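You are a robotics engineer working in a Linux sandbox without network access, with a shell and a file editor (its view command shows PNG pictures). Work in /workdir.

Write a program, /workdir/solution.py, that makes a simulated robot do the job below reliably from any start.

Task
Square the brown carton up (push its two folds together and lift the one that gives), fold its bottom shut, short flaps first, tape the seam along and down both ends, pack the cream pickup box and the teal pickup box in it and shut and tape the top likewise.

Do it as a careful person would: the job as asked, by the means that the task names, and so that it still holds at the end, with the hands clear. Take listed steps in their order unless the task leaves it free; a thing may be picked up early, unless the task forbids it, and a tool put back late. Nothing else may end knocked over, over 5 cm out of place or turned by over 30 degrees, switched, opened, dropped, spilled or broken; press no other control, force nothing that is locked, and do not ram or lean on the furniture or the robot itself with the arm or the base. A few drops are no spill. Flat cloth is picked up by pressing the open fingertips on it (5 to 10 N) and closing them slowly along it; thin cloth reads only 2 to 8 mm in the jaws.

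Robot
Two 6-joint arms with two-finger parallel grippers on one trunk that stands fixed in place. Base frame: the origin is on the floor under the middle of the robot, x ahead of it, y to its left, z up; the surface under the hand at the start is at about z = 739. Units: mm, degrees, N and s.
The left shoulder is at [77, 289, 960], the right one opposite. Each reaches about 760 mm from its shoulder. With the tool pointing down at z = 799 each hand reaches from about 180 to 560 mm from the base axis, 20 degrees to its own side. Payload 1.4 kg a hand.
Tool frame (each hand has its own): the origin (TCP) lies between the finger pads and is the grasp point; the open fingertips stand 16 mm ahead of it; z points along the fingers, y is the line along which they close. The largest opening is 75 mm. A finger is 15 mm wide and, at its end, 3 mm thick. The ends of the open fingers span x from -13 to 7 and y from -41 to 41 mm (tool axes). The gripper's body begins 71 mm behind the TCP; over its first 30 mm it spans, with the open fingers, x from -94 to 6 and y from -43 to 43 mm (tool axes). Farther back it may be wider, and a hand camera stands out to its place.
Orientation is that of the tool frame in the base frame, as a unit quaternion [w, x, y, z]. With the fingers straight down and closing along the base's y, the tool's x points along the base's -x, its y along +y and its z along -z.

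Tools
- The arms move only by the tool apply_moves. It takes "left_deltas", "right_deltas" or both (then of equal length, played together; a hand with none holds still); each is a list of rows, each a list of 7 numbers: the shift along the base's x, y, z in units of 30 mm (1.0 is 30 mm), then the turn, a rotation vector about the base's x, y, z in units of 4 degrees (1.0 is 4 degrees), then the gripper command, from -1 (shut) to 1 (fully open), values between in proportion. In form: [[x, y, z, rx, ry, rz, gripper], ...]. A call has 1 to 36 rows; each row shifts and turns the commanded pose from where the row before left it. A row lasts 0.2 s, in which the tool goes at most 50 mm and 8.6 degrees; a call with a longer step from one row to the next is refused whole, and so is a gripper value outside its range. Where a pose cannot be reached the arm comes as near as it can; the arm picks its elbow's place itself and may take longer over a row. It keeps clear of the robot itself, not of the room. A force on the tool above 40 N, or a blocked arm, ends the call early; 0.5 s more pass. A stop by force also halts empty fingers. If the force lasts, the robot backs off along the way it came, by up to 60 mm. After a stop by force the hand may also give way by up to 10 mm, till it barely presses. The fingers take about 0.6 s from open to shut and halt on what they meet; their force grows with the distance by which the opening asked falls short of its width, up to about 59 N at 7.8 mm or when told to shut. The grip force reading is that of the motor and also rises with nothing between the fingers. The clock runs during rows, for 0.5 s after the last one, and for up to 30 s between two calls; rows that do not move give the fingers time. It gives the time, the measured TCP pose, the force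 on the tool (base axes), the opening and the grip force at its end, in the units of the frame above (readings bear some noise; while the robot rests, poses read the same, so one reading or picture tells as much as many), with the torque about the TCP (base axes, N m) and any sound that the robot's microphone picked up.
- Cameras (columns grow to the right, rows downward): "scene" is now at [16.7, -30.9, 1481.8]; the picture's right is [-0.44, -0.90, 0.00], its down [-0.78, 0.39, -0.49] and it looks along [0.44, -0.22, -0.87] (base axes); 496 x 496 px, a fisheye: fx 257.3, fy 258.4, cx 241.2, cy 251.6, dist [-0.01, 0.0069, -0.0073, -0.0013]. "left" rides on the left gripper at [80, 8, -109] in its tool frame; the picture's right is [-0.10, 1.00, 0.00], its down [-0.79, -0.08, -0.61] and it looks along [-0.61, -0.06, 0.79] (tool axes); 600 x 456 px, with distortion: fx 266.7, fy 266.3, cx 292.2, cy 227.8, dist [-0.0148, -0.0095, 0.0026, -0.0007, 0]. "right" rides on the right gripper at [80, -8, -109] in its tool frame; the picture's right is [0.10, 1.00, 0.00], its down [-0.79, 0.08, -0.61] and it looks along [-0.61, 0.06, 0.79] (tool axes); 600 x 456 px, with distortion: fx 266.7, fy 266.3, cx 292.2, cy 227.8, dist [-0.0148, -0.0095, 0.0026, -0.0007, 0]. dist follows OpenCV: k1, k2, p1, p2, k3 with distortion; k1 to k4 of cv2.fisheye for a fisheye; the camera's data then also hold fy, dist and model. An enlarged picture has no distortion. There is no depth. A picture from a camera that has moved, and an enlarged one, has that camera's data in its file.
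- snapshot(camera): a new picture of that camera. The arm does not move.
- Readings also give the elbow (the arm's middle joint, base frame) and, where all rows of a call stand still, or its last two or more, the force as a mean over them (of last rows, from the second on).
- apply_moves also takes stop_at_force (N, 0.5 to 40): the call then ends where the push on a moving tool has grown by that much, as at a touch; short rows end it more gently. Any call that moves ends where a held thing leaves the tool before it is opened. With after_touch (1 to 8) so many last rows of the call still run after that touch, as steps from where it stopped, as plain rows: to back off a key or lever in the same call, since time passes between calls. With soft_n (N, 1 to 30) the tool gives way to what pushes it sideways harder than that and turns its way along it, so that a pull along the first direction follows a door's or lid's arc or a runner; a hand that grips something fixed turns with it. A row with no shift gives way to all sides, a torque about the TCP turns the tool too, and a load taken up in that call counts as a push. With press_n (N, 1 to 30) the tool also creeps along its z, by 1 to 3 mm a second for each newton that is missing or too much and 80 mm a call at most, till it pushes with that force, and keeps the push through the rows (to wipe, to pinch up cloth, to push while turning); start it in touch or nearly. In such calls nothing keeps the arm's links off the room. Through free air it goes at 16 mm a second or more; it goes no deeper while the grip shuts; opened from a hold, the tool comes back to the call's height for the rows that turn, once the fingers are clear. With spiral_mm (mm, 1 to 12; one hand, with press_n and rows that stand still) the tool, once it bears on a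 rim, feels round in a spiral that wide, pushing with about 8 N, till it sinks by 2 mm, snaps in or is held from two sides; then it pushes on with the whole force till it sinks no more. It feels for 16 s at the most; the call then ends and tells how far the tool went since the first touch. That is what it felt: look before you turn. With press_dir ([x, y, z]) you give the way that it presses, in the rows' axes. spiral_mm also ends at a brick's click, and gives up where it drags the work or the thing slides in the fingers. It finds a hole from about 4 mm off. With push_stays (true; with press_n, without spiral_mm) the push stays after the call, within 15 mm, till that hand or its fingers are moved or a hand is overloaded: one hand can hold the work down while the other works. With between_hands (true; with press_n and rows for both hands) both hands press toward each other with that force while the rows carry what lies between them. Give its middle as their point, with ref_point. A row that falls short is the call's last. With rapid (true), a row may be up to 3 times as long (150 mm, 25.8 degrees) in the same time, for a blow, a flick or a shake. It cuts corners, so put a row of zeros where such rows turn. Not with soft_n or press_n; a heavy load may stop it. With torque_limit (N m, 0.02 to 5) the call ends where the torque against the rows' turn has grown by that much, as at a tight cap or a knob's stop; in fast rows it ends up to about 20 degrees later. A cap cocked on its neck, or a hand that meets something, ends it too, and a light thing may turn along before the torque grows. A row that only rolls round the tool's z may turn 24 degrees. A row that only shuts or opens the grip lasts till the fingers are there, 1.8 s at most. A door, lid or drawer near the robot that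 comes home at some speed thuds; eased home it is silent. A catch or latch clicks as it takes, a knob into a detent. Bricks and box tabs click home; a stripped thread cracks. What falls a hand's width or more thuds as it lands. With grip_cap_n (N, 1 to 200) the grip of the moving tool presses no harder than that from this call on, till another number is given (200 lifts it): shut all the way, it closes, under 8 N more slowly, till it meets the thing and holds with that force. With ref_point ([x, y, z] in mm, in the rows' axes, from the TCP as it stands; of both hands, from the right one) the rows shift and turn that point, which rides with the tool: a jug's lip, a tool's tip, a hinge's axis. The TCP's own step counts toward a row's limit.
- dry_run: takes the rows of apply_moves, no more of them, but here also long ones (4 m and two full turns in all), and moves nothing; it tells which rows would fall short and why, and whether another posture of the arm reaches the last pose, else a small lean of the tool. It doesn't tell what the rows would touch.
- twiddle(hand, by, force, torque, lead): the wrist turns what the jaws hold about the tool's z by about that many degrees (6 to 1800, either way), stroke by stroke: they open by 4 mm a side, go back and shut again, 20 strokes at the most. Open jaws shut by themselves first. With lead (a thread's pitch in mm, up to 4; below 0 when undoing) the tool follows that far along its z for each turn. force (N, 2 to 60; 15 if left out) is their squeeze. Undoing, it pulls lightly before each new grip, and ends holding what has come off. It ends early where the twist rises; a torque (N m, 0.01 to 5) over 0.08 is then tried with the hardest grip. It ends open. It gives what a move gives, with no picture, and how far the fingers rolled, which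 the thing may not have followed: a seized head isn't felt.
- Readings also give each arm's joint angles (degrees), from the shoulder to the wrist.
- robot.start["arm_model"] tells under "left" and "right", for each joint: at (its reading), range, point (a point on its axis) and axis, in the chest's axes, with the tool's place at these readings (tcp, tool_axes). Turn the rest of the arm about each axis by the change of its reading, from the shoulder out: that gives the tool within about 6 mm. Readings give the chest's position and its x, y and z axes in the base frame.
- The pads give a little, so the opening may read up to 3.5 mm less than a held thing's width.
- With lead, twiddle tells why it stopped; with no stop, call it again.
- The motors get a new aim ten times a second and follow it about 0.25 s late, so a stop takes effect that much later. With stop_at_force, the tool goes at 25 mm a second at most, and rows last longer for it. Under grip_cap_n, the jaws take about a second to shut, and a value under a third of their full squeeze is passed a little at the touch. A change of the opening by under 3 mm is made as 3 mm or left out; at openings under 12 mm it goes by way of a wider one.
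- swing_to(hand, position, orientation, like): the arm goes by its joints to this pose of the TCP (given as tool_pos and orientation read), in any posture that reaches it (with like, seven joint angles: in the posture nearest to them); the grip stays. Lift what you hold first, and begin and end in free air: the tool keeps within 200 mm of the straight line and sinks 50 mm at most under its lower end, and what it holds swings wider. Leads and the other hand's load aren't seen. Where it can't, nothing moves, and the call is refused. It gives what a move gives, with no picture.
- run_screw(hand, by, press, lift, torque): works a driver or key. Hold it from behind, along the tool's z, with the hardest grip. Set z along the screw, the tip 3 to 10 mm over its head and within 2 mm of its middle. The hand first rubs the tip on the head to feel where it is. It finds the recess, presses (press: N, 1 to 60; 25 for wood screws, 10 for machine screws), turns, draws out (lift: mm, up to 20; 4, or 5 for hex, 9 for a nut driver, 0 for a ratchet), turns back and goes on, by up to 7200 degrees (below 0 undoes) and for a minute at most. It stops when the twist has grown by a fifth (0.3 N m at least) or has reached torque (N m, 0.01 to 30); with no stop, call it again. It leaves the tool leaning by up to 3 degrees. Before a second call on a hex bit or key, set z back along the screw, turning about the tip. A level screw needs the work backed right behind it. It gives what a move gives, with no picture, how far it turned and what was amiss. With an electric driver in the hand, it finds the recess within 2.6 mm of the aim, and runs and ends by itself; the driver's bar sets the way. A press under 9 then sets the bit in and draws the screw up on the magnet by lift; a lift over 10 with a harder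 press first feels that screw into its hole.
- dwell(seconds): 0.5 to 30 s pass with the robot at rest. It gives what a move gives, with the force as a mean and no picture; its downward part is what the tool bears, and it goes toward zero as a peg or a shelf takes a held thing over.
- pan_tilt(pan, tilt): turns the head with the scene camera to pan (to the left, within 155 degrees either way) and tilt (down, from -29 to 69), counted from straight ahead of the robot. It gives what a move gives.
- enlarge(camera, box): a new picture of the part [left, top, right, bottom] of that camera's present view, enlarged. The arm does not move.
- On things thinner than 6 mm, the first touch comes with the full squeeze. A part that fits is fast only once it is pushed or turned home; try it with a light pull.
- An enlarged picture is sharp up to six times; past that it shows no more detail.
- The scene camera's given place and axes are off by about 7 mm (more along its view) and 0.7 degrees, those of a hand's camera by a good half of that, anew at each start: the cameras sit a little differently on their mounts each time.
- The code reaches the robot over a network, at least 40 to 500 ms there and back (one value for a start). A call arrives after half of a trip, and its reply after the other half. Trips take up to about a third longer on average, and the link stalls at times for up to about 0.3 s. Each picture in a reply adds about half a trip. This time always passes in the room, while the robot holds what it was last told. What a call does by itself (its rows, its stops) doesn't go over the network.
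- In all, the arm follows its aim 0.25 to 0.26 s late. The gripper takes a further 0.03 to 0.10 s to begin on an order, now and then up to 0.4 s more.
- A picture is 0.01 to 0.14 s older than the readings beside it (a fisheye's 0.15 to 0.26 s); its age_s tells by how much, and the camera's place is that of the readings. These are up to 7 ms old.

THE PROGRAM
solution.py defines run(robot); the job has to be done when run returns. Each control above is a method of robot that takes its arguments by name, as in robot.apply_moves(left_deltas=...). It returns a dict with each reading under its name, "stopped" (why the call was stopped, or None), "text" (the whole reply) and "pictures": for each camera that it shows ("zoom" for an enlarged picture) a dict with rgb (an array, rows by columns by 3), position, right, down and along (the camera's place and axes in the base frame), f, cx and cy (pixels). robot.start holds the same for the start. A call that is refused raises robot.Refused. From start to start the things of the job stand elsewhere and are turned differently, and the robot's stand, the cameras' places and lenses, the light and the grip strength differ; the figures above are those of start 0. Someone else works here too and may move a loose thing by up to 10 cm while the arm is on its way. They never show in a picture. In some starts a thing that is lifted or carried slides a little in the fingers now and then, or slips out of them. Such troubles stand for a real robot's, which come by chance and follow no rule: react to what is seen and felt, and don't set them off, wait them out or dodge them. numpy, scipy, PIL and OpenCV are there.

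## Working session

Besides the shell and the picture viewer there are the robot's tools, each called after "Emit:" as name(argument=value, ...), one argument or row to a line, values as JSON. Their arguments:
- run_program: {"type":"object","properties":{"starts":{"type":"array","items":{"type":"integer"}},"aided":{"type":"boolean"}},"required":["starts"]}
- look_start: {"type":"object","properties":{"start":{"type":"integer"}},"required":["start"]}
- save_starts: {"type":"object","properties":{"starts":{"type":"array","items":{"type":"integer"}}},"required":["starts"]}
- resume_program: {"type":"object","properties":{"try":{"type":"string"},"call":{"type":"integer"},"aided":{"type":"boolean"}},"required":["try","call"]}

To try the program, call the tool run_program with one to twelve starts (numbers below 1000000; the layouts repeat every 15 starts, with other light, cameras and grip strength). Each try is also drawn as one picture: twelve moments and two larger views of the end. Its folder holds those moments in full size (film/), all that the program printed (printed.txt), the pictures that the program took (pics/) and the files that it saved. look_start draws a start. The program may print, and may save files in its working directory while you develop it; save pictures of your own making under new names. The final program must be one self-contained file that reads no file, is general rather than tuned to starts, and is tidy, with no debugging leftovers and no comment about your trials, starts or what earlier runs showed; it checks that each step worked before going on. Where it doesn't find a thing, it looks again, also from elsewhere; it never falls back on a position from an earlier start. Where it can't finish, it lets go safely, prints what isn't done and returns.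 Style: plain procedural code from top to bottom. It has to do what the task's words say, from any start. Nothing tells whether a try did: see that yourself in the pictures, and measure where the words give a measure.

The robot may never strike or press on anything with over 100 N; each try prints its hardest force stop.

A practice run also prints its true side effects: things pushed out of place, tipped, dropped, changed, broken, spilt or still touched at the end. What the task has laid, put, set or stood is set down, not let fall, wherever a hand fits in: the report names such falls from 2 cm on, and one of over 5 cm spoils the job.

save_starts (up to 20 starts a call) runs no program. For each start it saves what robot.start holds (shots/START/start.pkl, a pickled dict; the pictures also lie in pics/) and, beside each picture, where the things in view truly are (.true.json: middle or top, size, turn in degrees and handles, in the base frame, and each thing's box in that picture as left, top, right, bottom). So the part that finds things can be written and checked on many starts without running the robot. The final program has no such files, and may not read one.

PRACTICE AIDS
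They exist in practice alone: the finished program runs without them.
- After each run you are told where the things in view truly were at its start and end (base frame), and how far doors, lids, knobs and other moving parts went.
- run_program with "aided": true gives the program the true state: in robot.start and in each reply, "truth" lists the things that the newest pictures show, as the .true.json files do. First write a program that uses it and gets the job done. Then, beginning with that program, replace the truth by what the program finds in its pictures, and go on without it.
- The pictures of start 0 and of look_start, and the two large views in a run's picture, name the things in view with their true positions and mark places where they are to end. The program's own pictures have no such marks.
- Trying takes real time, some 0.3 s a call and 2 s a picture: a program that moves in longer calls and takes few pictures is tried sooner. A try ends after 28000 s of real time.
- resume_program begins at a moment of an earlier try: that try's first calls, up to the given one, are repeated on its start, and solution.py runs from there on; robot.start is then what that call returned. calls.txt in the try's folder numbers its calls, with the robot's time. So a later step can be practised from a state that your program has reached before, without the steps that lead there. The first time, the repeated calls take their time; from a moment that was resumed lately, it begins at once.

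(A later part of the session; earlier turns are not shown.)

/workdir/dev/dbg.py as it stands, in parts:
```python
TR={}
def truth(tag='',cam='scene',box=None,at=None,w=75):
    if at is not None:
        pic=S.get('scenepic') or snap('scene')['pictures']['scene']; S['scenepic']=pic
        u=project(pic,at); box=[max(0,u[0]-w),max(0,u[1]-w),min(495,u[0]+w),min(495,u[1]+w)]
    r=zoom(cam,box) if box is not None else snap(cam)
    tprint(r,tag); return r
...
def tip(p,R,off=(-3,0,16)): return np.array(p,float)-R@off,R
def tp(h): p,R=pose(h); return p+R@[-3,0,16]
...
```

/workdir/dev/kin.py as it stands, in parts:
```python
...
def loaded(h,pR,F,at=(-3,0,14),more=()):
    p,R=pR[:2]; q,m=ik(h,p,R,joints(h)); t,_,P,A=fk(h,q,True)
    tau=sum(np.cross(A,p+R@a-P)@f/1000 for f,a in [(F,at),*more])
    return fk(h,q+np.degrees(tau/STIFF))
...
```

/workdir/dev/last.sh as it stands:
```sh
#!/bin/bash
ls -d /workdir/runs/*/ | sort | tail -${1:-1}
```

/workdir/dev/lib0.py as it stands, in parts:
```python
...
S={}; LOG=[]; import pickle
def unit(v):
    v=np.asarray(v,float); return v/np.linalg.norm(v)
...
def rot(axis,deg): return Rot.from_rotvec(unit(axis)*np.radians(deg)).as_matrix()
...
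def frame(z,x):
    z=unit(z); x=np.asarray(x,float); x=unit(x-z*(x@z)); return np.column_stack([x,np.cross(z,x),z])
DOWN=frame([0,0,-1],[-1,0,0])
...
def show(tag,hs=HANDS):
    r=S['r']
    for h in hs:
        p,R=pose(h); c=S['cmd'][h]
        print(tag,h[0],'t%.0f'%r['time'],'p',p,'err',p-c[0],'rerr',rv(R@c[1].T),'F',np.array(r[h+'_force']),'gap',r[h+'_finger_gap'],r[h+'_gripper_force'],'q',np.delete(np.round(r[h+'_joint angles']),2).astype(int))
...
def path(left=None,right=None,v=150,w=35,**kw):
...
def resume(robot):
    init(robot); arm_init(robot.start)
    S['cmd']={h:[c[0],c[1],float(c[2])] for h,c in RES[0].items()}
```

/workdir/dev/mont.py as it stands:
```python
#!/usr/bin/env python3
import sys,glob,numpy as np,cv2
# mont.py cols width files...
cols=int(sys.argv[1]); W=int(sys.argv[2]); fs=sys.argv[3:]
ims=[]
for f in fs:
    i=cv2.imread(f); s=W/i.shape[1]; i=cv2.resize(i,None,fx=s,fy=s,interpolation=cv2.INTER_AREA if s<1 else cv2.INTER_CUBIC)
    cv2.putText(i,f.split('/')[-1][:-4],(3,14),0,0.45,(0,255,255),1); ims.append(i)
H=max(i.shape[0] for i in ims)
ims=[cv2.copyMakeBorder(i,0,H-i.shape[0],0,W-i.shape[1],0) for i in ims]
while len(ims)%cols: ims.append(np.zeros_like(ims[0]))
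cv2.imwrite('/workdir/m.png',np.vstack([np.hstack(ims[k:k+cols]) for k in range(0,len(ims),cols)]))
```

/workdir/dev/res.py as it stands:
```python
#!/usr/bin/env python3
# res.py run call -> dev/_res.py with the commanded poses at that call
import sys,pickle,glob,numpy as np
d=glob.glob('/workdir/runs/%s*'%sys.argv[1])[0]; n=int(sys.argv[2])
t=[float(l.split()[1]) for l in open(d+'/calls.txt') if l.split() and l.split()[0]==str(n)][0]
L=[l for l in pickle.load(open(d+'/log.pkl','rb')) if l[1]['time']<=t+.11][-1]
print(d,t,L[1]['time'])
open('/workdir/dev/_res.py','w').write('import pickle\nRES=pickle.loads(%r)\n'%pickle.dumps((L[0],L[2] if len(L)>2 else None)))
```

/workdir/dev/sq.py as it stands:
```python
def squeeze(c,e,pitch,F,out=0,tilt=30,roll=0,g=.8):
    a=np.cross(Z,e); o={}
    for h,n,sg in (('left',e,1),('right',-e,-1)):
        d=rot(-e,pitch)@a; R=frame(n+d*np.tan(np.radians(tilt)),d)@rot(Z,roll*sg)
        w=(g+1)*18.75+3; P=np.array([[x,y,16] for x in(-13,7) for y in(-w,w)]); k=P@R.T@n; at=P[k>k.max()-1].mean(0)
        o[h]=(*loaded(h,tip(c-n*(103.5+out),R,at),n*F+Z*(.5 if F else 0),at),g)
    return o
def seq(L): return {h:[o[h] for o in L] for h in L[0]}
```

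View /workdir/m.png

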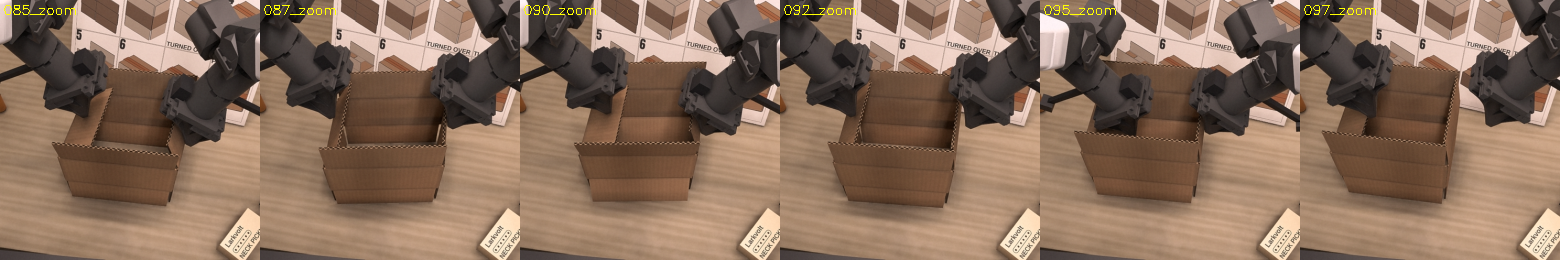

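```bash
cd /workdir/dev; cat > e7.py <<'E'
def flap(c,e,x,z,F=0,t=35,d=12):
    o={}
    for h,n in (('left',e),('right',-e)):
        k=np.cross(Z,n); m=unit(n*z-Z*x); R=frame(rot(k,-t)@-Z,-n)
        o[h]=(*loaded(h,tip(c+n*(x-100)+Z*z-k*d,R,(0,0,16)),m*F),-1)
    return o
def run(robot):
    resume(robot); zt=738; c=np.array([378,33,zt+157.5]); e=rot(Z,-91.7)@X
    path(**seq([flap(c,e,-25,110),flap(c,e,-25,55)]))
    for w in ((5,55,4),(35,50,4),(52,30,4),(58,0,4),(50,-28,4),(38,-45,4)):
        path(**seq([flap(c,e,*w)]),v=60); print(tp('left'),S['r']['left_force'],tp('right'),S['r']['right_force']); truth(w,at=c,w=80)
    path(**seq([flap(c,e,*w) for w in ((48,-28),(52,0),(48,30),(30,70),(-20,110))]),v=60); truth('rel',at=c,w=80)
    robot.dwell(seconds=10); truth('rel',at=c,w=80)
E
./mk.sh _res.py lib0.py kin.py cam.py dbg.py sq.py e7.py; python3 fake.py
```

```text
fake ok
```

Emit:
resume_program(
  try="025_start7",
  call=65,
  aided=true,
)

```text
start 7: the program ran to its end; ended at 96 s after 18 calls; force stops 0; side effects: none; picture: runs/027_start7/film.png
truly, at the start (base frame, mm): cream pickup box middle [253.0, -195.0, 755.0], turned -36.0 degrees; brown carton inside top [299.0, 141.0, 811.0], turned -77.0 degrees; teal pickup box middle [374.0, -220.0, 755.0], turned -57.0 degrees; brown carton left wall middle [331.0, 179.0, 746.0], turned to 2.0 degrees (shut 90.0, open 0.0); brown carton left bottom flap middle [255.0, 162.0, 746.0], turned to 0.0 degrees (shut 90.0, open 0.0); brown carton front bottom flap middle [258.0, 132.0, 740.0], turned to 0.0 degrees (shut 90.0, open 0.0); brown carton left top flap middle [406.0, 197.0, 746.0], turned to 0.0 degrees (shut 90.0, open 0.0); brown carton front top flap middle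 [417.0, 168.0, 740.0], turned to 0.0 degrees (shut 90.0, open 0.0); brown carton back wall middle [369.0, 14.0, 748.0], turned to 178.0 degrees (shut 90.0, open 0.0); brown carton back bottom flap middle [290.0, -5.0, 748.0], turned to 0.0 degrees (shut 90.0, open 0.0); brown carton back top flap middle [449.0, 32.0, 748.0], turned to 0.0 degrees (shut 90.0, open 0.0); carton leaflet middle [648.0, -24.0, 871.0], turned -101.0 degrees; red tape gun middle [413.0, 458.0, 767.0], turned -29.0 degrees; green jack plug middle [481.0, -459.0, 780.0], turned -93.0 degrees
truly, at the end (base frame, mm): brown carton middle [309.0, 35.0, 854.0], turned -89.0 degrees; cream pickup box middle [253.0, -195.0, 755.0], turned -36.0 degrees; brown carton inside top [380.0, 36.0, 894.0], turned -89.0 degrees; teal pickup box middle [336.0, -289.0, 755.0], turned -56.0 degrees; brown carton right bottom flap middle [383.0, -34.0, 904.0], turned to 77.0 degrees (shut 90.0, open 0.0); brown carton left bottom flap middle [378.0, 100.0, 904.0], turned to 77.5 degrees (shut 90.0, open 0.0); brown carton right wall middle [382.0, -69.0, 854.0], turned to 87.2 degrees (shut 90.0, open 0.0); brown carton left wall middle [379.0, 135.0, 854.0], turned to 87.2 degrees (shut 90.0, open 0.0); brown carton front bottom flap middle [308.0, 35.0, 936.0], turned to -1.5 degrees (shut 90.0, open 0.0); brown carton back bottom flap middle [453.0, 31.0, 936.0], turned to -1.5 degrees (shut 90.0, open 0.0); brown carton back wall middle [452.0, 31.0, 854.0], turned to 92.8 degrees (shut 90.0, open 0.0); brown carton right top flap middle [382.0, -69.0, 777.0], turned to -0.0 degrees (shut 90.0, open 0.0); brown carton left top flap middle [379.0, 134.0, 777.0], turned to 0.8 degrees (shut 90.0, open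 0.0); brown carton back top flap middle [451.0, 31.0, 773.0], turned to 1.4 degrees (shut 90.0, open 0.0); brown carton front top flap middle [308.0, 35.0, 773.0], turned to -0.6 degrees (shut 90.0, open 0.0); carton leaflet middle [648.0, -24.0, 871.0], turned -101.0 degrees
truly, parts that move: brown carton left wall turns from 90 (shut) to 0 (open) degrees: 2 at the start, 2 to 87.3 on the way, 87.2 at the end; brown carton left bottom flap turns from 90 (shut) to 0 (open) degrees: 0 at the start, 0 to 144.6 on the way, 77.5 at the end; brown carton front bottom flap turns from 90 (shut) to 0 (open) degrees: 0 at the start, -2.5 to 0 on the way, -1.5 at the end; brown carton left top flap turns from 90 (shut) to 0 (open) degrees: 0 at the start, 0 to 0.8 on the way, 0.8 at the end; brown carton front top flap turns from 90 (shut) to 0 (open) degrees: 0 at the start, -1.2 to 1.4 on the way, -0.6 at the end; brown carton back wall turns from 90 (shut) to 0 (open) degrees: 178 at the start, 92.7 to 178 on the way, 92.8 at the end; brown carton back bottom flap turns from 90 (shut) to 0 (open) degrees: 0 at the start, -2.3 to 0 on the way, -1.5 at the end; brown carton back top flap turns from 90 (shut) to 0 (open) degrees: 0 at the start, 0 to 3 on the way, 1.4 at the end
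[369.1 120.2 957.1] [-1.8, 3.4, 0.7] [388.5 -53.8 956.6] [-0.8, -4.0, -0.6]
  T (5, 55, 4) bbf=-0.8 bw=95.2 ftf=1.3 lbf=13.4 ltf=0.8 lw=84.8 rbf=12.4 rw=84.8 C [305.0, 37.0, 854.0] yaw -88.0 tilt 90
[368.3 101.5 947.4] [-1.0, 4.9, 1.8] [386.8 -35.5 945.1] [-0.4, -4.2, 1.2]
  T (35, 50, 4) bbf=-0.8 bw=95.2 ftf=1.3 lbf=32.6 ltf=0.8 lw=84.8 rbf=32.6 rw=84.8 C [305.0, 37.0, 854.0] yaw -88.0 tilt 90
[368.5  84.3 932.9] [-0.3, 2.9, 5.8] [388.8 -20.3 931.1] [1.1, -3.0, 3.8]
  T (52, 30, 4) bbf=-2.3 btf=1.2 bw=94.9 fbf=-2.5 lbf=54.4 ltf=0.8 lw=85.1 rbf=53.4 rw=85.1 C [307.0, 37.0, 854.0] yaw -88.0 tilt 90
[371.1  74.8 902.5] [-0.2, -0.6, 4.3] [389.2 -11.  899.8] [-0.6, -1.0, 3.8]
  T (58, 0, 4) bbf=-1.5 btf=2.2 bw=92.7 fbf=-1.5 ftf=-0.5 lbf=96.5 ltf=0.8 lw=87.3 rbf=96.5 rw=87.3 C [308.0, 34.0, 854.0] yaw -89.0 tilt 90
[364.3  81.4 871.1] [0.3, -1.9, 2.6] [388.5 -14.8 871.1] [0.4, 2.7, 2.9]
  T (50, -28, 4) bbf=-1.5 btf=1.9 bw=92.7 fbf=-1.5 lbf=132.0 ltf=0.8 lw=87.3 rbf=129.0 rw=87.3 C [308.0, 34.0, 854.0] yaw -89.0 tilt 90
[367.   89.9 860.5] [-1.1, -3.0, 5.6] [388.  -24.1 858. ] [0.2, 2.2, 4.4]
  T (38, -45, 4) bbf=-1.5 btf=3.0 bw=92.7 fbf=-1.5 ftf=-1.2 lbf=144.6 ltf=0.8 lw=87.3 rbf=145.4 rw=87.3 C [309.0, 34.0, 854.0] yaw -89.0 tilt 90
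  T rel bbf=-1.5 btf=1.4 bw=92.8 fbf=-1.5 ftf=-0.6 lbf=77.5 ltf=0.8 lw=87.2 rbf=77.0 rw=87.2 C [309.0, 35.0, 854.0] yaw -89.0 tilt 90
  T rel bbf=-1.5 btf=1.4 bw=92.8 fbf=-1.5 ftf=-0.6 lbf=77.5 ltf=0.8 lw=87.2 rbf=77.0 rw=87.2 C [309.0, 35.0, 854.0] yaw -89.0 tilt 90
```

```bash
cd /workdir; python3 dev/mont.py 4 300 $(ls $(dev/last.sh)/pics/*zoom.png | tail -8); tail -1 $(dev/last.sh)/calls.txt
```

```text
83 96.4 s enlarge
```

View /workdir/m.png

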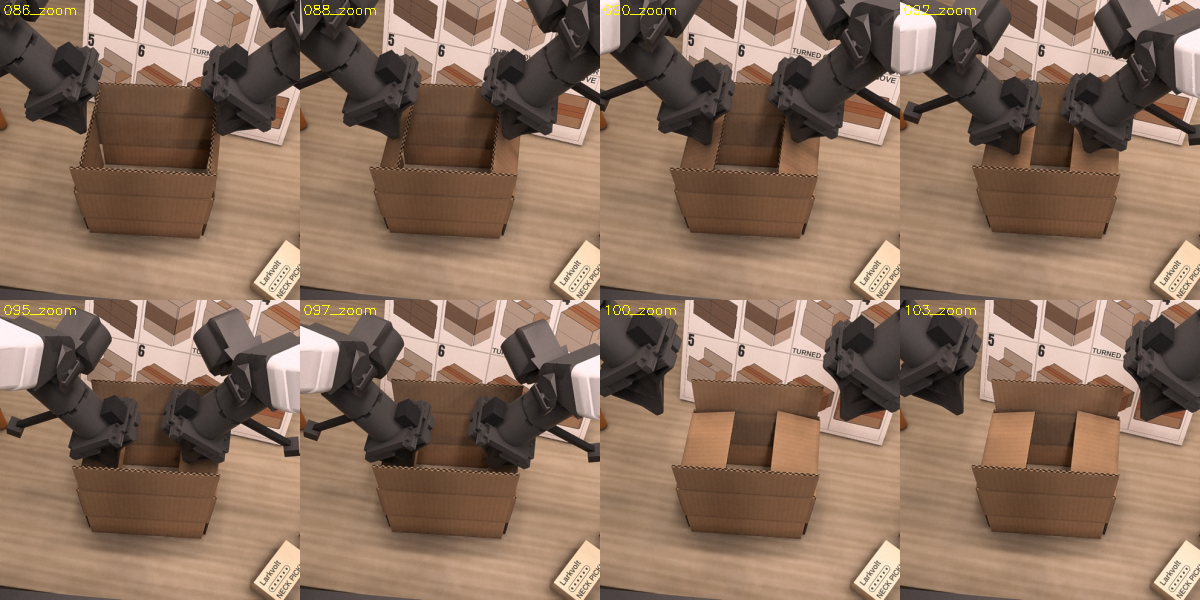

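```bash
cd /workdir/dev; cp e7.py shortflaps.py
cat > fl.py <<'E'
def flap(c,e,x,z,F=0,t=35,d=12,half=100):
    o={}
    for h,n in (('left',e),('right',-e)):
        k=np.cross(Z,n); m=unit(n*z-Z*x); R=frame(rot(k,-t)@-Z,-n)
        o[h]=(*loaded(h,tip(c+n*(x-half)+Z*z-k*d,R,(0,0,16)),m*F),-1)
    return o
def holder(P,s,F,yaw=50,t=40,g=.6):
    n=rot(Z,yaw)@s; R=frame(rot(np.cross(Z,n),-t)@-Z,-n)
    return (*loaded('right',tip(P,R,(5,0,16)),-Z*F,(5,0,16)),g)
E
cat > e7.py <<'E'
def run(robot):
    resume(robot); zt=738; c=np.array([380,33,zt+161.5]); e=rot(Z,-89)@X; c2=np.array([390,30,zt+161.5])
    def pin(c,e,up,g): return c+np.cross(Z,e)*73+Z*(48+up),frame(-Z-e*.45,e),g
    path(left=[([300,330,1000],DOWN)]*2,right=[pin(c,e,55,.4),pin(c,e,0,.4)])
    path(right=[pin(c,e,0,-1)]*4+[pin(c+(c2-c)*s,rot(Z,-61*s)@e,16,-1) for s in np.linspace(0,1,8)]+[pin(c2,rot(Z,-61)@e,-3,-1)],v=80)
    e=rot(Z,-61)@e; c=c2; s=-e; a=np.cross(Z,e)
    path(right=[pin(c,e,-3,0)]*4+[pin(c,e,55,0)]); truth('',at=c,w=80)
    c[:2]=(np.array(TR['front bottom flap']['pivot'])+TR['back bottom flap']['pivot'])[:2]/2; s=unit(TR['front bottom flap']['axis']); s*=np.sign(s[0]); a=np.cross(s,Z); print(c,s)
    k=dict(t=52,d=0,half=72)
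    path(**seq([flap(c,a,-40,110,**k),flap(c,a,-25,55,**k)]))
    for w in ((5,55,5),(35,50,5),(50,30,6),(52,2,6)):
        path(**seq([flap(c,a,*w,**k)]),v=60); print(tp('left'),S['r']['left_force'],tp('right'),S['r']['right_force']); truth(w,at=c,w=80)
    path(**seq([flap(c,a,*w,**k) for w in ((48,30),(30,70),(-40,110))]),v=60); truth('rel',at=c,w=80)
    P=c+s*40+Z*2
    path(left=[([300,330,1000],DOWN)],right=[holder(P+Z*70,s,0,30,g=1)])
    for w in (holder(P+Z*20,s,4,30,g=1),holder(P+Z*8,s,8,40,g=.8),holder(P,s,12),holder(P,s,16)):
        path(right=[w],v=40); show('',['right']); truth('',at=c,w=80)
E
python3 res.py 027 81; ./mk.sh _res.py lib0.py kin.py cam.py dbg.py sq.py fl.py e7.py; python3 fake.py "{'front bottom flap':{'pivot':[354,92,900],'axis':[.866,.5,0]},'back bottom flap':{'pivot':[426,-32,900]}}"
```

```text
/workdir/runs/027_start7 85.7 85.7
!!! reach (np.float64(-24.554193977968225), 'right', 0, array([ 37.9,  54.8,  20.9,  89.2,  70.8, -50.5])) line 4
!!! reach (np.float64(-5.119669207081074), 'right', 4, array([ 37.9,  58.5,  20.9,  85.5,  70.8, -50.5])) line 5
!!! reach (np.float64(-22.113147968054932), 'right', 1, array([  17.5,   53.9,   31.5,  110.1,   39.7, -109.8])) line 10
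!!! reach (np.float64(-12.074355638291195), 'right', 0, array([  21. ,   51.2,   41.7,  100.1,   37.2, -105.8])) line 12
!!! reach (np.float64(-3.585382318218194), 'right', 0, array([ 25.4,  47.5,  49.8,  91.6,  35.9, -99.7])) line 12
!!! reach (np.float64(-16.32193088643436), 'right', 2, array([  20.9,   49.5,   37.6,  104.3,   38.9, -104.6])) line 13
fake ok
```

```bash
cd /workdir/dev; sed -i 's/half=100):/half=100,skew=0):/; s/R=frame(rot(k,-t)@-Z,-n)$/R=rot(Z,skew*(h=="right"))@frame(rot(k,-t)@-Z,-n)/' fl.py; sed -i 's/half=72)/half=72,skew=-28)/; s/e\*.45/e*.75/; s/-40,110/-35,95/g' e7.py;  ./mk.sh _res.py lib0.py kin.py cam.py dbg.py sq.py fl.py e7.py; python3 fake.py "{'front bottom flap':{'pivot':[354,92,900],'axis':[.866,.5,0]},'back bottom flap':{'pivot':[426,-32,900]}}"
```

```text
fake ok
```

Emit:
resume_program(
  try="027_start7",
  call=81,
  aided=true,
)

```text
start 7: the program ran to its end; ended at 121 s after 25 calls; force stops 0; side effects: carton left bottom is still touched; carton back bottom is still touched; carton right bottom is still touched; picture: runs/028_start7/film.png
truly, at the start (base frame, mm): cream pickup box middle [253.0, -195.0, 755.0], turned -36.0 degrees; brown carton inside top [299.0, 141.0, 811.0], turned -77.0 degrees; teal pickup box middle [374.0, -220.0, 755.0], turned -57.0 degrees; brown carton left wall middle [331.0, 179.0, 746.0], turned to 2.0 degrees (shut 90.0, open 0.0); brown carton left bottom flap middle [255.0, 162.0, 746.0], turned to 0.0 degrees (shut 90.0, open 0.0); brown carton front bottom flap middle [258.0, 132.0, 740.0], turned to 0.0 degrees (shut 90.0, open 0.0); brown carton left top flap middle [406.0, 197.0, 746.0], turned to 0.0 degrees (shut 90.0, open 0.0); brown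 carton front top flap middle [417.0, 168.0, 740.0], turned to 0.0 degrees (shut 90.0, open 0.0); brown carton back wall middle [369.0, 14.0, 748.0], turned to 178.0 degrees (shut 90.0, open 0.0); brown carton back bottom flap middle [290.0, -5.0, 748.0], turned to 0.0 degrees (shut 90.0, open 0.0); brown carton back top flap middle [449.0, 32.0, 748.0], turned to 0.0 degrees (shut 90.0, open 0.0); carton leaflet middle [648.0, -24.0, 871.0], turned -101.0 degrees; red tape gun middle [413.0, 458.0, 767.0], turned -29.0 degrees; green jack plug middle [481.0, -459.0, 780.0], turned -93.0 degrees
truly, at the end (base frame, mm): brown carton middle [365.0, 78.0, 860.0], turned -160.0 degrees; cream pickup box middle [253.0, -195.0, 755.0], turned -36.0 degrees; teal pickup box middle [336.0, -289.0, 755.0], turned -56.0 degrees; brown carton left bottom flap middle [461.0, 34.0, 878.0], turned to 124.1 degrees (shut 90.0, open 0.0); brown carton back wall middle [419.0, -56.0, 854.0], turned to 88.1 degrees (shut 90.0, open 0.0); brown carton right bottom flap middle [330.0, -12.0, 902.0], turned to 84.4 degrees (shut 90.0, open 0.0); brown carton left wall middle [488.0, 46.0, 857.0], turned to 91.9 degrees (shut 90.0, open 0.0); brown carton back bottom flap middle [420.0, -59.0, 935.0], turned to -0.1 degrees (shut 90.0, open 0.0); brown carton front bottom flap middle [367.0, 74.0, 941.0], turned to 1.0 degrees (shut 90.0, open 0.0); brown carton right wall middle [297.0, -24.0, 857.0], turned to 91.9 degrees (shut 90.0, open 0.0); brown carton back top flap middle [417.0, -49.0, 773.0], turned to 5.3 degrees (shut 90.0, open 0.0); brown carton front top flap middle [364.0, 80.0, 778.0], turned to 0.7 degrees (shut 90.0, open 0.0); brown carton left top flap middle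 [486.0, 49.0, 779.0], turned to 0.9 degrees (shut 90.0, open 0.0); brown carton right top flap middle [295.0, -21.0, 779.0], turned to -0.1 degrees (shut 90.0, open 0.0); carton leaflet middle [648.0, -24.0, 871.0], turned -101.0 degrees; red tape gun middle [414.0, 459.0, 767.0], turned -29.0 degrees
truly, parts that move: brown carton left wall turns from 90 (shut) to 0 (open) degrees: 2 at the start, 2 to 91.9 on the way, 91.9 at the end; brown carton left bottom flap turns from 90 (shut) to 0 (open) degrees: 0 at the start, 0 to 144.6 on the way, 124.1 at the end; brown carton front bottom flap turns from 90 (shut) to 0 (open) degrees: 0 at the start, -2.5 to 8.8 on the way, 1 at the end; brown carton left top flap turns from 90 (shut) to 0 (open) degrees: 0 at the start, 0 to 0.9 on the way, 0.9 at the end; brown carton front top flap turns from 90 (shut) to 0 (open) degrees: 0 at the start, -13.6 to 1.4 on the way, 0.7 at the end; brown carton back wall turns from 90 (shut) to 0 (open) degrees: 178 at the start, 88.1 to 178 on the way, 88.1 at the end; brown carton back bottom flap turns from 90 (shut) to 0 (open) degrees: 0 at the start, -2.3 to 13.5 on the way, -0.1 at the end; brown carton back top flap turns from 90 (shut) to 0 (open) degrees: 0 at the start, 0 to 15.1 on the way, 5.3 at the end
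  T  bbf=-1.5 btf=1.4 bw=93.0 fbf=-1.4 ftf=-0.6 lbf=77.4 ltf=0.8 lw=87.0 rbf=76.8 rw=87.0 C [368.0, 92.0, 854.0] yaw -152.0 tilt 90
[398.   27.  899.5] [0.9 0.5 0. ]
[368.7  84.9 962.2] [-2.8, 4.5, 1.2] [426.3 -25.5 956.1] [2.0, -2.8, 0.3]
  T (5, 55, 5) bbf=8.4 btf=1.2 bw=91.1 fbf=8.8 ftf=-0.4 lbf=77.4 ltf=0.8 lw=88.9 rbf=76.9 rw=88.9 C [367.0, 94.0, 854.0] yaw -154.0 tilt 90
[366.5  84.7 924.1] [-5.4, 10.1, 0.5] [430.4 -22.5 942. ] [3.4, -8.1, 2.2]
  T (35, 50, 5) bbf=13.5 btf=2.3 bw=90.1 fbf=7.7 ftf=-0.6 lbf=77.5 ltf=0.8 lw=89.9 rbf=77.2 rw=89.9 C [367.0, 92.0, 854.0] yaw -155.0 tilt 90
[364.6  82.1 907.2] [-9.5, 13.8, 10.9] [438.7 -25.4 921.7] [6.0, -11.2, 6.4]
  T (50, 30, 6) bbf=13.4 btf=4.1 bw=90.1 fbf=4.6 ftf=-2.6 lbf=77.5 ltf=0.8 lw=89.9 rbf=77.2 rw=89.9 C [368.0, 90.0, 854.0] yaw -155.0 tilt 90
[369.2  70.3 902.2] [-10.2, 14.4, 21.4] [452.4 -39.2 898. ] [4.8, -13.1, 6.3]
  T (52, 2, 6) bbf=10.3 btf=15.1 bw=90.1 fbf=1.5 ftf=-13.6 lbf=77.5 ltf=0.8 lw=89.9 rbf=76.9 rw=89.9 C [374.0, 77.0, 853.0] yaw -155.0 tilt 90
  T rel bbf=1.2 btf=1.4 bw=92.6 fbf=1.3 lbf=76.9 ltf=0.9 lw=87.4 rbf=76.2 rw=87.4 C [393.0, 103.0, 854.0] yaw -167.0 tilt 90
 r t116 p [424.4  33.5 928.1] err [ 6.2  5.1 14.5] rerr [ 1.3 -1.3  0.2] F [-1.5 -2.2  2.1] gap 74.7 0.0 q [ 40  28  87  30  79 -13]
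  T  bbf=-0.7 btf=1.1 bw=92.7 fbf=1.2 ftf=0.7 lbf=83.7 ltf=0.9 lw=87.3 rbf=76.2 rw=87.3 C [386.0, 97.0, 866.0] yaw -164.0 tilt 95
 r t117 p [420.   27.9 900.7] err [12.3 12.2 19.1] rerr [ 2.3 -3.7 -0.4] F [-1.   0.3  1.9] gap 68.1 0.0 q [ 39  31  87  32  74 -22]
  T  bbf=-1.8 btf=2.3 bw=92.6 fbf=1.2 ftf=0.7 lbf=109.9 ltf=0.9 lw=87.4 rbf=77.3 rw=87.4 C [385.0, 95.0, 864.0] yaw -164.0 tilt 94
 r t119 p [411.5  16.5 881.4] err [12.1 12.6 24.4] rerr [ 2.7 -3.4 -0.5] F [-2.2 -0.9  6.4] gap 58.1 0.1 q [ 37  34  84  38  69 -32]
  T  btf=3.8 bw=88.8 fbf=1.2 ftf=0.7 lbf=123.2 ltf=0.9 lw=91.2 rbf=83.2 rw=91.2 C [366.0, 80.0, 860.0] yaw -160.0 tilt 92
 r t121 p [410.3  14.1 878.7] err [23.4 23.2 38.5] rerr [ 5.5 -6.2  0.1] F [0.8 0.7 8.2] gap 60.7 0.0 q [ 37  34  84  39  69 -33]
  T  btf=5.3 bw=88.1 fbf=1.0 ftf=0.7 lbf=124.1 ltf=0.9 lw=91.9 rbf=84.4 rw=91.9 C [365.0, 78.0, 860.0] yaw -160.0 tilt 92
```

```bash
cd /workdir; python3 dev/mont.py 5 280 $(ls $(dev/last.sh)/pics/*zoom.png | tail -10); tail -1 $(dev/last.sh)/calls.txt
```

```text
106 120.9 s enlarge
```

View /workdir/m.png

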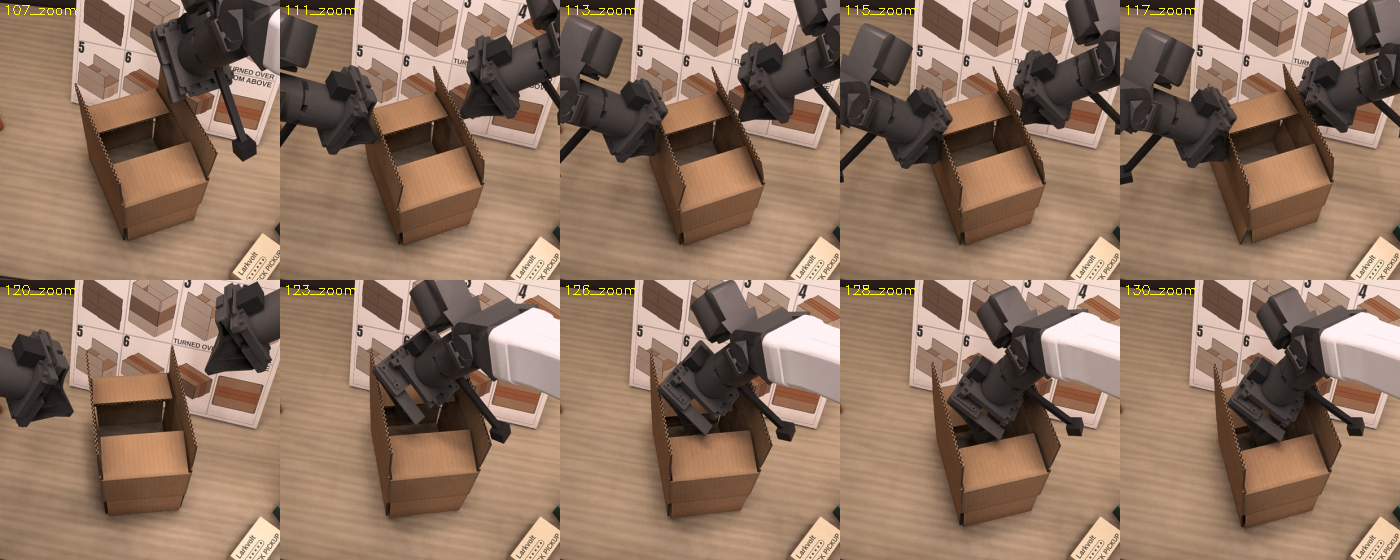

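```bash
cd /workdir/dev; cp e7.py longflaps.py
grep -n . ../runs/027_start7/calls.txt | sed -n 66,81p | tr '\n' ';'
cat > e7.py <<'E'
def run(robot):
    resume(robot); zt=738; c=np.array([380,33,zt+157.5]); e=rot(Z,-89)@X
    def rel(tag):
        truth(tag,at=c,w=80); print(S['r']['left_force'],S['r']['right_force'])
        path(**seq([flap(c,e,*w,d=0,t=25) for w in ((48,-28),(50,0),(48,40))]),v=60); truth('rel',at=c,w=80)
    down=[flap(c,e,*w,d=0,t=25) for w in ((55,0,4),(50,-28,4))]
    rel('quick')
    path(**seq(down),v=60); rel('again')
    path(**seq(down),v=60); robot.dwell(seconds=25); rel('dwell')
    path(**seq(down+[flap(c,e,*w,d=0,t=t) for w,t in (((38,-45,4),22),((22,-52,4),15),((6,-55,5),8))]),v=60); rel('deep')
    path(**seq([flap(c,e,-20,110)]))
E
python3 res.py 027 77; ./mk.sh _res.py lib0.py kin.py cam.py dbg.py sq.py fl.py e7.py; python3 fake.py
```

```text
66:66 72.9 s apply_moves;67:67 74.5 s apply_moves;68:68 74.5 s snapshot;69:69 74.7 s enlarge;70:70 75.8 s apply_moves;71:71 75.9 s enlarge;72:72 77.1 s apply_moves;73:73 77.2 s enlarge;74:74 78.7 s apply_moves;75:75 78.7 s enlarge;76:76 79.9 s apply_moves;77:77 80.0 s enlarge;78:78 81.0 s apply_moves;79:79 81.0 s enlarge;80:80 85.7 s apply_moves;81:81 85.7 s enlarge;/workdir/runs/027_start7 80.0 79.9
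fake ok
```

Emit:
resume_program(
  try="027_start7",
  call=77,
  aided=true,
)

```text
start 7: the program ran to its end; ended at 126 s after 18 calls; force stops 0; side effects: none; picture: runs/029_start7/film.png
truly, at the start (base frame, mm): cream pickup box middle [253.0, -195.0, 755.0], turned -36.0 degrees; brown carton inside top [299.0, 141.0, 811.0], turned -77.0 degrees; teal pickup box middle [374.0, -220.0, 755.0], turned -57.0 degrees; brown carton left wall middle [331.0, 179.0, 746.0], turned to 2.0 degrees (shut 90.0, open 0.0); brown carton left bottom flap middle [255.0, 162.0, 746.0], turned to 0.0 degrees (shut 90.0, open 0.0); brown carton front bottom flap middle [258.0, 132.0, 740.0], turned to 0.0 degrees (shut 90.0, open 0.0); brown carton left top flap middle [406.0, 197.0, 746.0], turned to 0.0 degrees (shut 90.0, open 0.0); brown carton front top flap middle [417.0, 168.0, 740.0], turned to 0.0 degrees (shut 90.0, open 0.0); brown carton back wall middle [369.0, 14.0, 748.0], turned to 178.0 degrees (shut 90.0, open 0.0); brown carton back bottom flap middle [290.0, -5.0, 748.0], turned to 0.0 degrees (shut 90.0, open 0.0); brown carton back top flap middle [449.0, 32.0, 748.0], turned to 0.0 degrees (shut 90.0, open 0.0); carton leaflet middle [648.0, -24.0, 871.0], turned -101.0 degrees; red tape gun middle [413.0, 458.0, 767.0], turned -29.0 degrees; green jack plug middle [481.0, -459.0, 780.0], turned -93.0 degrees
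truly, at the end (base frame, mm): brown carton middle [307.0, 34.0, 854.0], turned -89.0 degrees; cream pickup box middle [253.0, -195.0, 755.0], turned -36.0 degrees; brown carton inside top [378.0, 36.0, 894.0], turned -89.0 degrees; teal pickup box middle [336.0, -289.0, 755.0], turned -56.0 degrees; brown carton right bottom flap middle [381.0, -33.0, 895.0], turned to 92.3 degrees (shut 90.0, open 0.0); brown carton left bottom flap middle [376.0, 99.0, 894.0], turned to 93.1 degrees (shut 90.0, open 0.0); brown carton right wall middle [381.0, -69.0, 854.0], turned to 87.6 degrees (shut 90.0, open 0.0); brown carton left wall middle [376.0, 135.0, 854.0], turned to 87.6 degrees (shut 90.0, open 0.0); brown carton back bottom flap middle [451.0, 32.0, 936.0], turned to -1.5 degrees (shut 90.0, open 0.0); brown carton front bottom flap middle [306.0, 34.0, 936.0], turned to -1.4 degrees (shut 90.0, open 0.0); brown carton back wall middle [450.0, 32.0, 854.0], turned to 92.4 degrees (shut 90.0, open 0.0); brown carton right top flap middle [381.0, -69.0, 777.0], turned to -0.0 degrees (shut 90.0, open 0.0); brown carton left top flap middle [376.0, 134.0, 777.0], turned to 0.8 degrees (shut 90.0, open 0.0); brown carton back top flap middle [450.0, 32.0, 773.0], turned to 1.3 degrees (shut 90.0, open 0.0); brown carton front top flap middle [307.0, 34.0, 773.0], turned to 0.1 degrees (shut 90.0, open 0.0); carton leaflet middle [648.0, -24.0, 871.0], turned -101.0 degrees
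truly, parts that move: brown carton left wall turns from 90 (shut) to 0 (open) degrees: 2 at the start, 2 to 87.6 on the way, 87.6 at the end; brown carton left bottom flap turns from 90 (shut) to 0 (open) degrees: 0 at the start, 0 to 168.9 on the way, 93.1 at the end; brown carton front bottom flap turns from 90 (shut) to 0 (open) degrees: 0 at the start, -2.5 to 0 on the way, -1.4 at the end; brown carton left top flap turns from 90 (shut) to 0 (open) degrees: 0 at the start, 0 to 0.8 on the way, 0.8 at the end; brown carton front top flap turns from 90 (shut) to 0 (open) degrees: 0 at the start, -0.5 to 1.4 on the way, 0.1 at the end; brown carton back wall turns from 90 (shut) to 0 (open) degrees: 178 at the start, 92.3 to 178 on the way, 92.4 at the end; brown carton back bottom flap turns from 90 (shut) to 0 (open) degrees: 0 at the start, -2.3 to 0 on the way, -1.5 at the end; brown carton back top flap turns from 90 (shut) to 0 (open) degrees: 0 at the start, 0 to 2.2 on the way, 1.3 at the end
  T quick bbf=-1.5 btf=1.9 bw=92.7 fbf=-1.5 lbf=132.0 ltf=0.8 lw=87.3 rbf=129.0 rw=87.3 C [308.0, 34.0, 854.0] yaw -89.0 tilt 90
[-0.7, -2.1, 2.8] [0.7, 1.7, 3.3]
  T rel bbf=-1.5 btf=1.4 bw=92.7 fbf=-1.5 lbf=69.8 ltf=0.8 lw=87.3 rbf=67.5 rw=87.3 C [307.0, 34.0, 854.0] yaw -89.0 tilt 90
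  T again bbf=-1.5 btf=1.3 bw=92.7 fbf=-1.5 ftf=0.3 lbf=135.4 ltf=0.8 lw=87.3 rbf=130.4 rw=87.3 C [307.0, 34.0, 854.0] yaw -89.0 tilt 90
[-0.2, -2.1, 3.3] [1.4, 1.7, 2.1]
  T rel bbf=-1.5 btf=1.3 bw=92.7 fbf=-1.5 ftf=0.3 lbf=74.2 ltf=0.8 lw=87.3 rbf=71.6 rw=87.3 C [307.0, 34.0, 854.0] yaw -89.0 tilt 90
  T dwell bbf=-1.5 btf=1.3 bw=92.7 fbf=-1.5 ftf=0.3 lbf=134.6 ltf=0.8 lw=87.3 rbf=130.3 rw=87.3 C [307.0, 34.0, 854.0] yaw -89.0 tilt 90
[0.4, -1.9, 2.1] [1.4, 2.0, 2.9]
  T rel bbf=-1.5 btf=1.3 bw=92.7 fbf=-1.5 ftf=0.3 lbf=81.0 ltf=0.8 lw=87.3 rbf=78.5 rw=87.3 C [307.0, 34.0, 854.0] yaw -89.0 tilt 90
  T deep bbf=-1.5 btf=1.7 bw=92.3 fbf=-1.5 lbf=168.9 ltf=0.8 lw=87.6 rbf=169.5 rw=87.7 C [309.0, 36.0, 854.0] yaw -89.0 tilt 90
[-1.2, -7.2, 1.8] [-0.7, 7.3, 0.2]
  T rel bbf=-1.5 btf=1.3 bw=92.4 fbf=-1.4 lbf=93.1 ltf=0.8 lw=87.6 rbf=92.3 rw=87.6 C [307.0, 34.0, 854.0] yaw -89.0 tilt 90
```

```bash
cd /workdir/dev; tail -1 ../runs/029_start7/calls.txt; sed -i 's/c=np.array(\[380,33/c=np.array([378,33/' longflaps.py; python3 res.py 029 95; ./mk.sh _res.py lib0.py kin.py cam.py dbg.py sq.py fl.py longflaps.py
```

```text
95 126.2 s apply_moves
/workdir/runs/029_start7 126.2 126.2
```

Emit:
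resume_program(
  try="029_start7",
  call=95,
  aided=true,
)

```text
start 7: the program ran to its end; ended at 162 s after 25 calls; force stops 1, the hardest at 40 N; side effects: carton left bottom is still touched; carton back bottom is still touched; carton front bottom is still touched; picture: runs/030_start7/film.png
truly, at the start (base frame, mm): cream pickup box middle [253.0, -195.0, 755.0], turned -36.0 degrees; brown carton inside top [299.0, 141.0, 811.0], turned -77.0 degrees; teal pickup box middle [374.0, -220.0, 755.0], turned -57.0 degrees; brown carton left wall middle [331.0, 179.0, 746.0], turned to 2.0 degrees (shut 90.0, open 0.0); brown carton left bottom flap middle [255.0, 162.0, 746.0], turned to 0.0 degrees (shut 90.0, open 0.0); brown carton front bottom flap middle [258.0, 132.0, 740.0], turned to 0.0 degrees (shut 90.0, open 0.0); brown carton left top flap middle [406.0, 197.0, 746.0], turned to 0.0 degrees (shut 90.0, open 0.0); brown carton front top flap middle [417.0, 168.0, 740.0], turned to 0.0 degrees (shut 90.0, open 0.0); brown carton back wall middle [369.0, 14.0, 748.0], turned to 178.0 degrees (shut 90.0, open 0.0); brown carton back bottom flap middle [290.0, -5.0, 748.0], turned to 0.0 degrees (shut 90.0, open 0.0); brown carton back top flap middle [449.0, 32.0, 748.0], turned to 0.0 degrees (shut 90.0, open 0.0); carton leaflet middle [648.0, -24.0, 871.0], turned -101.0 degrees; red tape gun middle [413.0, 458.0, 767.0], turned -29.0 degrees; green jack plug middle [481.0, -459.0, 780.0], turned -93.0 degrees
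truly, at the end (base frame, mm): brown carton middle [392.0, 18.0, 854.0], turned -150.0 degrees; cream pickup box middle [253.0, -195.0, 755.0], turned -36.0 degrees; brown carton inside top [428.0, -45.0, 894.0], turned -150.0 degrees; teal pickup box middle [336.0, -289.0, 755.0], turned -56.0 degrees; brown carton front bottom flap middle [394.0, 14.0, 935.0], turned to 6.5 degrees (shut 90.0, open 0.0); brown carton left bottom flap middle [483.0, -11.0, 890.0], turned to 99.4 degrees (shut 90.0, open 0.0); brown carton right bottom flap middle [369.0, -80.0, 895.0], turned to 92.1 degrees (shut 90.0, open 0.0); brown carton back bottom flap middle [445.0, -86.0, 923.0], turned to 49.9 degrees (shut 90.0, open 0.0); brown carton left wall middle [514.0, 5.0, 854.0], turned to 87.7 degrees (shut 90.0, open 0.0); brown carton front top flap middle [391.0, 19.0, 773.0], turned to -1.3 degrees (shut 90.0, open 0.0); brown carton right wall middle [337.0, -97.0, 854.0], turned to 87.7 degrees (shut 90.0, open 0.0); brown carton back wall middle [459.0, -109.0, 854.0], turned to 92.3 degrees (shut 90.0, open 0.0); brown carton left top flap middle [513.0, 5.0, 777.0], turned to 1.5 degrees (shut 90.0, open 0.0); brown carton right top flap middle [337.0, -97.0, 777.0], turned to -0.0 degrees (shut 90.0, open 0.0); brown carton back top flap middle [457.0, -105.0, 773.0], turned to 7.1 degrees (shut 90.0, open 0.0); carton leaflet middle [648.0, -24.0, 871.0], turned -101.0 degrees
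truly, parts that move: brown carton left wall turns from 90 (shut) to 0 (open) degrees: 2 at the start, 2 to 87.7 on the way, 87.7 at the end; brown carton left bottom flap turns from 90 (shut) to 0 (open) degrees: 0 at the start, 0 to 168.9 on the way, 99.4 at the end; brown carton front bottom flap turns from 90 (shut) to 0 (open) degrees: 0 at the start, -1.5 to 10.9 on the way, 6.5 at the end; brown carton left top flap turns from 90 (shut) to 0 (open) degrees: 0 at the start, 0 to 1.5 on the way, 1.5 at the end; brown carton front top flap turns from 90 (shut) to 0 (open) degrees: 0 at the start, -4.8 to 0.4 on the way, -1.3 at the end; brown carton back wall turns from 90 (shut) to 0 (open) degrees: 178 at the start, 92.3 to 178 on the way, 92.3 at the end; brown carton back bottom flap turns from 90 (shut) to 0 (open) degrees: 0 at the start, -1.5 to 90.4 on the way, 49.9 at the end; brown carton back top flap turns from 90 (shut) to 0 (open) degrees: 0 at the start, 0 to 7.1 on the way, 7.1 at the end
  T  bbf=-1.0 btf=1.2 bw=92.8 fbf=-1.4 ftf=0.4 lbf=93.0 ltf=0.8 lw=87.2 rbf=92.1 rw=87.2 C [366.0, 91.0, 854.0] yaw -152.0 tilt 90
[397.   27.  899.5] [0.9 0.5 0. ]
[368.7  82.  960.5] [-3.9, 5.7, 1.3] [425.8 -24.2 955.8] [4.3, -2.6, 0.9]
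  T (5, 55, 5) bbf=10.1 btf=1.2 bw=92.8 fbf=10.9 ftf=0.4 lbf=93.0 ltf=0.8 lw=87.2 rbf=92.1 rw=87.2 C [366.0, 93.0, 854.0] yaw -153.0 tilt 90
[366.9  78.9 926.6] [-3.1, 8.5, 1.4] [427.6 -14.  943.2] [5.5, -6.5, 1.8]
  T (35, 50, 5) bbf=30.1 btf=2.3 bw=92.8 fbf=7.7 ftf=-0.7 lbf=93.0 ltf=0.8 lw=87.2 rbf=92.1 rw=87.2 C [371.0, 87.0, 854.0] yaw -154.0 tilt 90
[368.   74.1 907.9] [-5.1, 10.3, 7.5] [423.5  -6.3 929.6] [4.6, -6.0, 5.9]
  T (50, 30, 6) bbf=59.5 btf=6.8 bw=92.8 fbf=3.2 ftf=-4.8 lbf=93.0 ltf=0.8 lw=87.2 rbf=92.1 rw=87.2 C [373.0, 82.0, 854.0] yaw -154.0 tilt 90
[379.   56.8 889.1] [-0.8, 0.3, 0.7] [408.8   9.6 904.1] [0.3, 0.4, 3.9]
  T (52, 2, 6) bbf=90.4 btf=5.5 bw=92.8 fbf=1.4 ftf=-0.7 lbf=93.0 ltf=0.8 lw=87.2 rbf=92.1 rw=87.2 C [385.0, 58.0, 854.0] yaw -156.0 tilt 90
  T rel bbf=46.1 btf=6.0 bw=92.8 fbf=1.5 ftf=-0.6 lbf=93.0 ltf=0.8 lw=87.2 rbf=92.1 rw=87.2 C [387.0, 55.0, 854.0] yaw -156.0 tilt 90
 r t156 p [417.6  35.  926.3] err [ 0.5  6.2 12.7] rerr [ 1.5 -0.6  0.2] F [ 0.1 -1.   3.8] gap 75.1 0.0 q [ 40  27  88  30  78 -14]
  T  bbf=46.0 btf=6.5 bw=92.8 fbf=1.9 ftf=-1.0 lbf=92.9 ltf=0.8 lw=87.2 rbf=92.1 rw=87.2 C [388.0, 36.0, 854.0] yaw -153.0 tilt 90
 r t158 p [415.7  41.9 924.6] err [ 9.  25.7 42.9] rerr [ 6.7 -3.9 -0.4] F [-1.   1.2  9.7] gap 68.1 0.8 q [ 39  28  86  31  71 -21]
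  T  bbf=46.0 btf=6.5 bw=92.7 fbf=4.7 ftf=-1.0 lbf=92.9 ltf=0.8 lw=87.3 rbf=92.1 rw=87.3 C [390.0, 35.0, 854.0] yaw -153.0 tilt 90
STOP stopped in row 4 (right hand): the force on the tool passed its limit at 40 N (the readings are from after the stop); the commanded pose is now the measured one
 r t159 p [411.3  37.9 913.6] err [0. 0. 0.] rerr [0. 0. 0.] F [ 1.3 -0.7  1.2] gap 59.9 0.1 q [ 39  30  86  34  68 -25]
  T  bbf=51.6 btf=6.1 bw=92.7 fbf=1.5 ftf=-0.8 lbf=97.6 ltf=1.4 lw=87.3 rbf=92.1 rw=87.3 C [393.0, 20.0, 854.0] yaw -150.0 tilt 90
 r t162 p [410.4  30.3 907.6] err [24.1 38.8 67.1] rerr [10.7 -7.6 -1.3] F [-0.9  1.4 18.5] gap 60.7 2.3 q [ 38  32  84  37  66 -30]
  T  bbf=49.9 btf=7.1 bw=92.3 fbf=6.3 ftf=-1.3 lbf=99.4 ltf=1.5 lw=87.7 rbf=92.1 rw=87.7 C [392.0, 18.0, 854.0] yaw -150.0 tilt 90
```

```bash
cd /workdir; python3 dev/mont.py 5 280 $(ls $(dev/last.sh)/pics/*zoom.png | tail -10); tail -1 $(dev/last.sh)/calls.txt
```

```text
120 162.2 s enlarge
```

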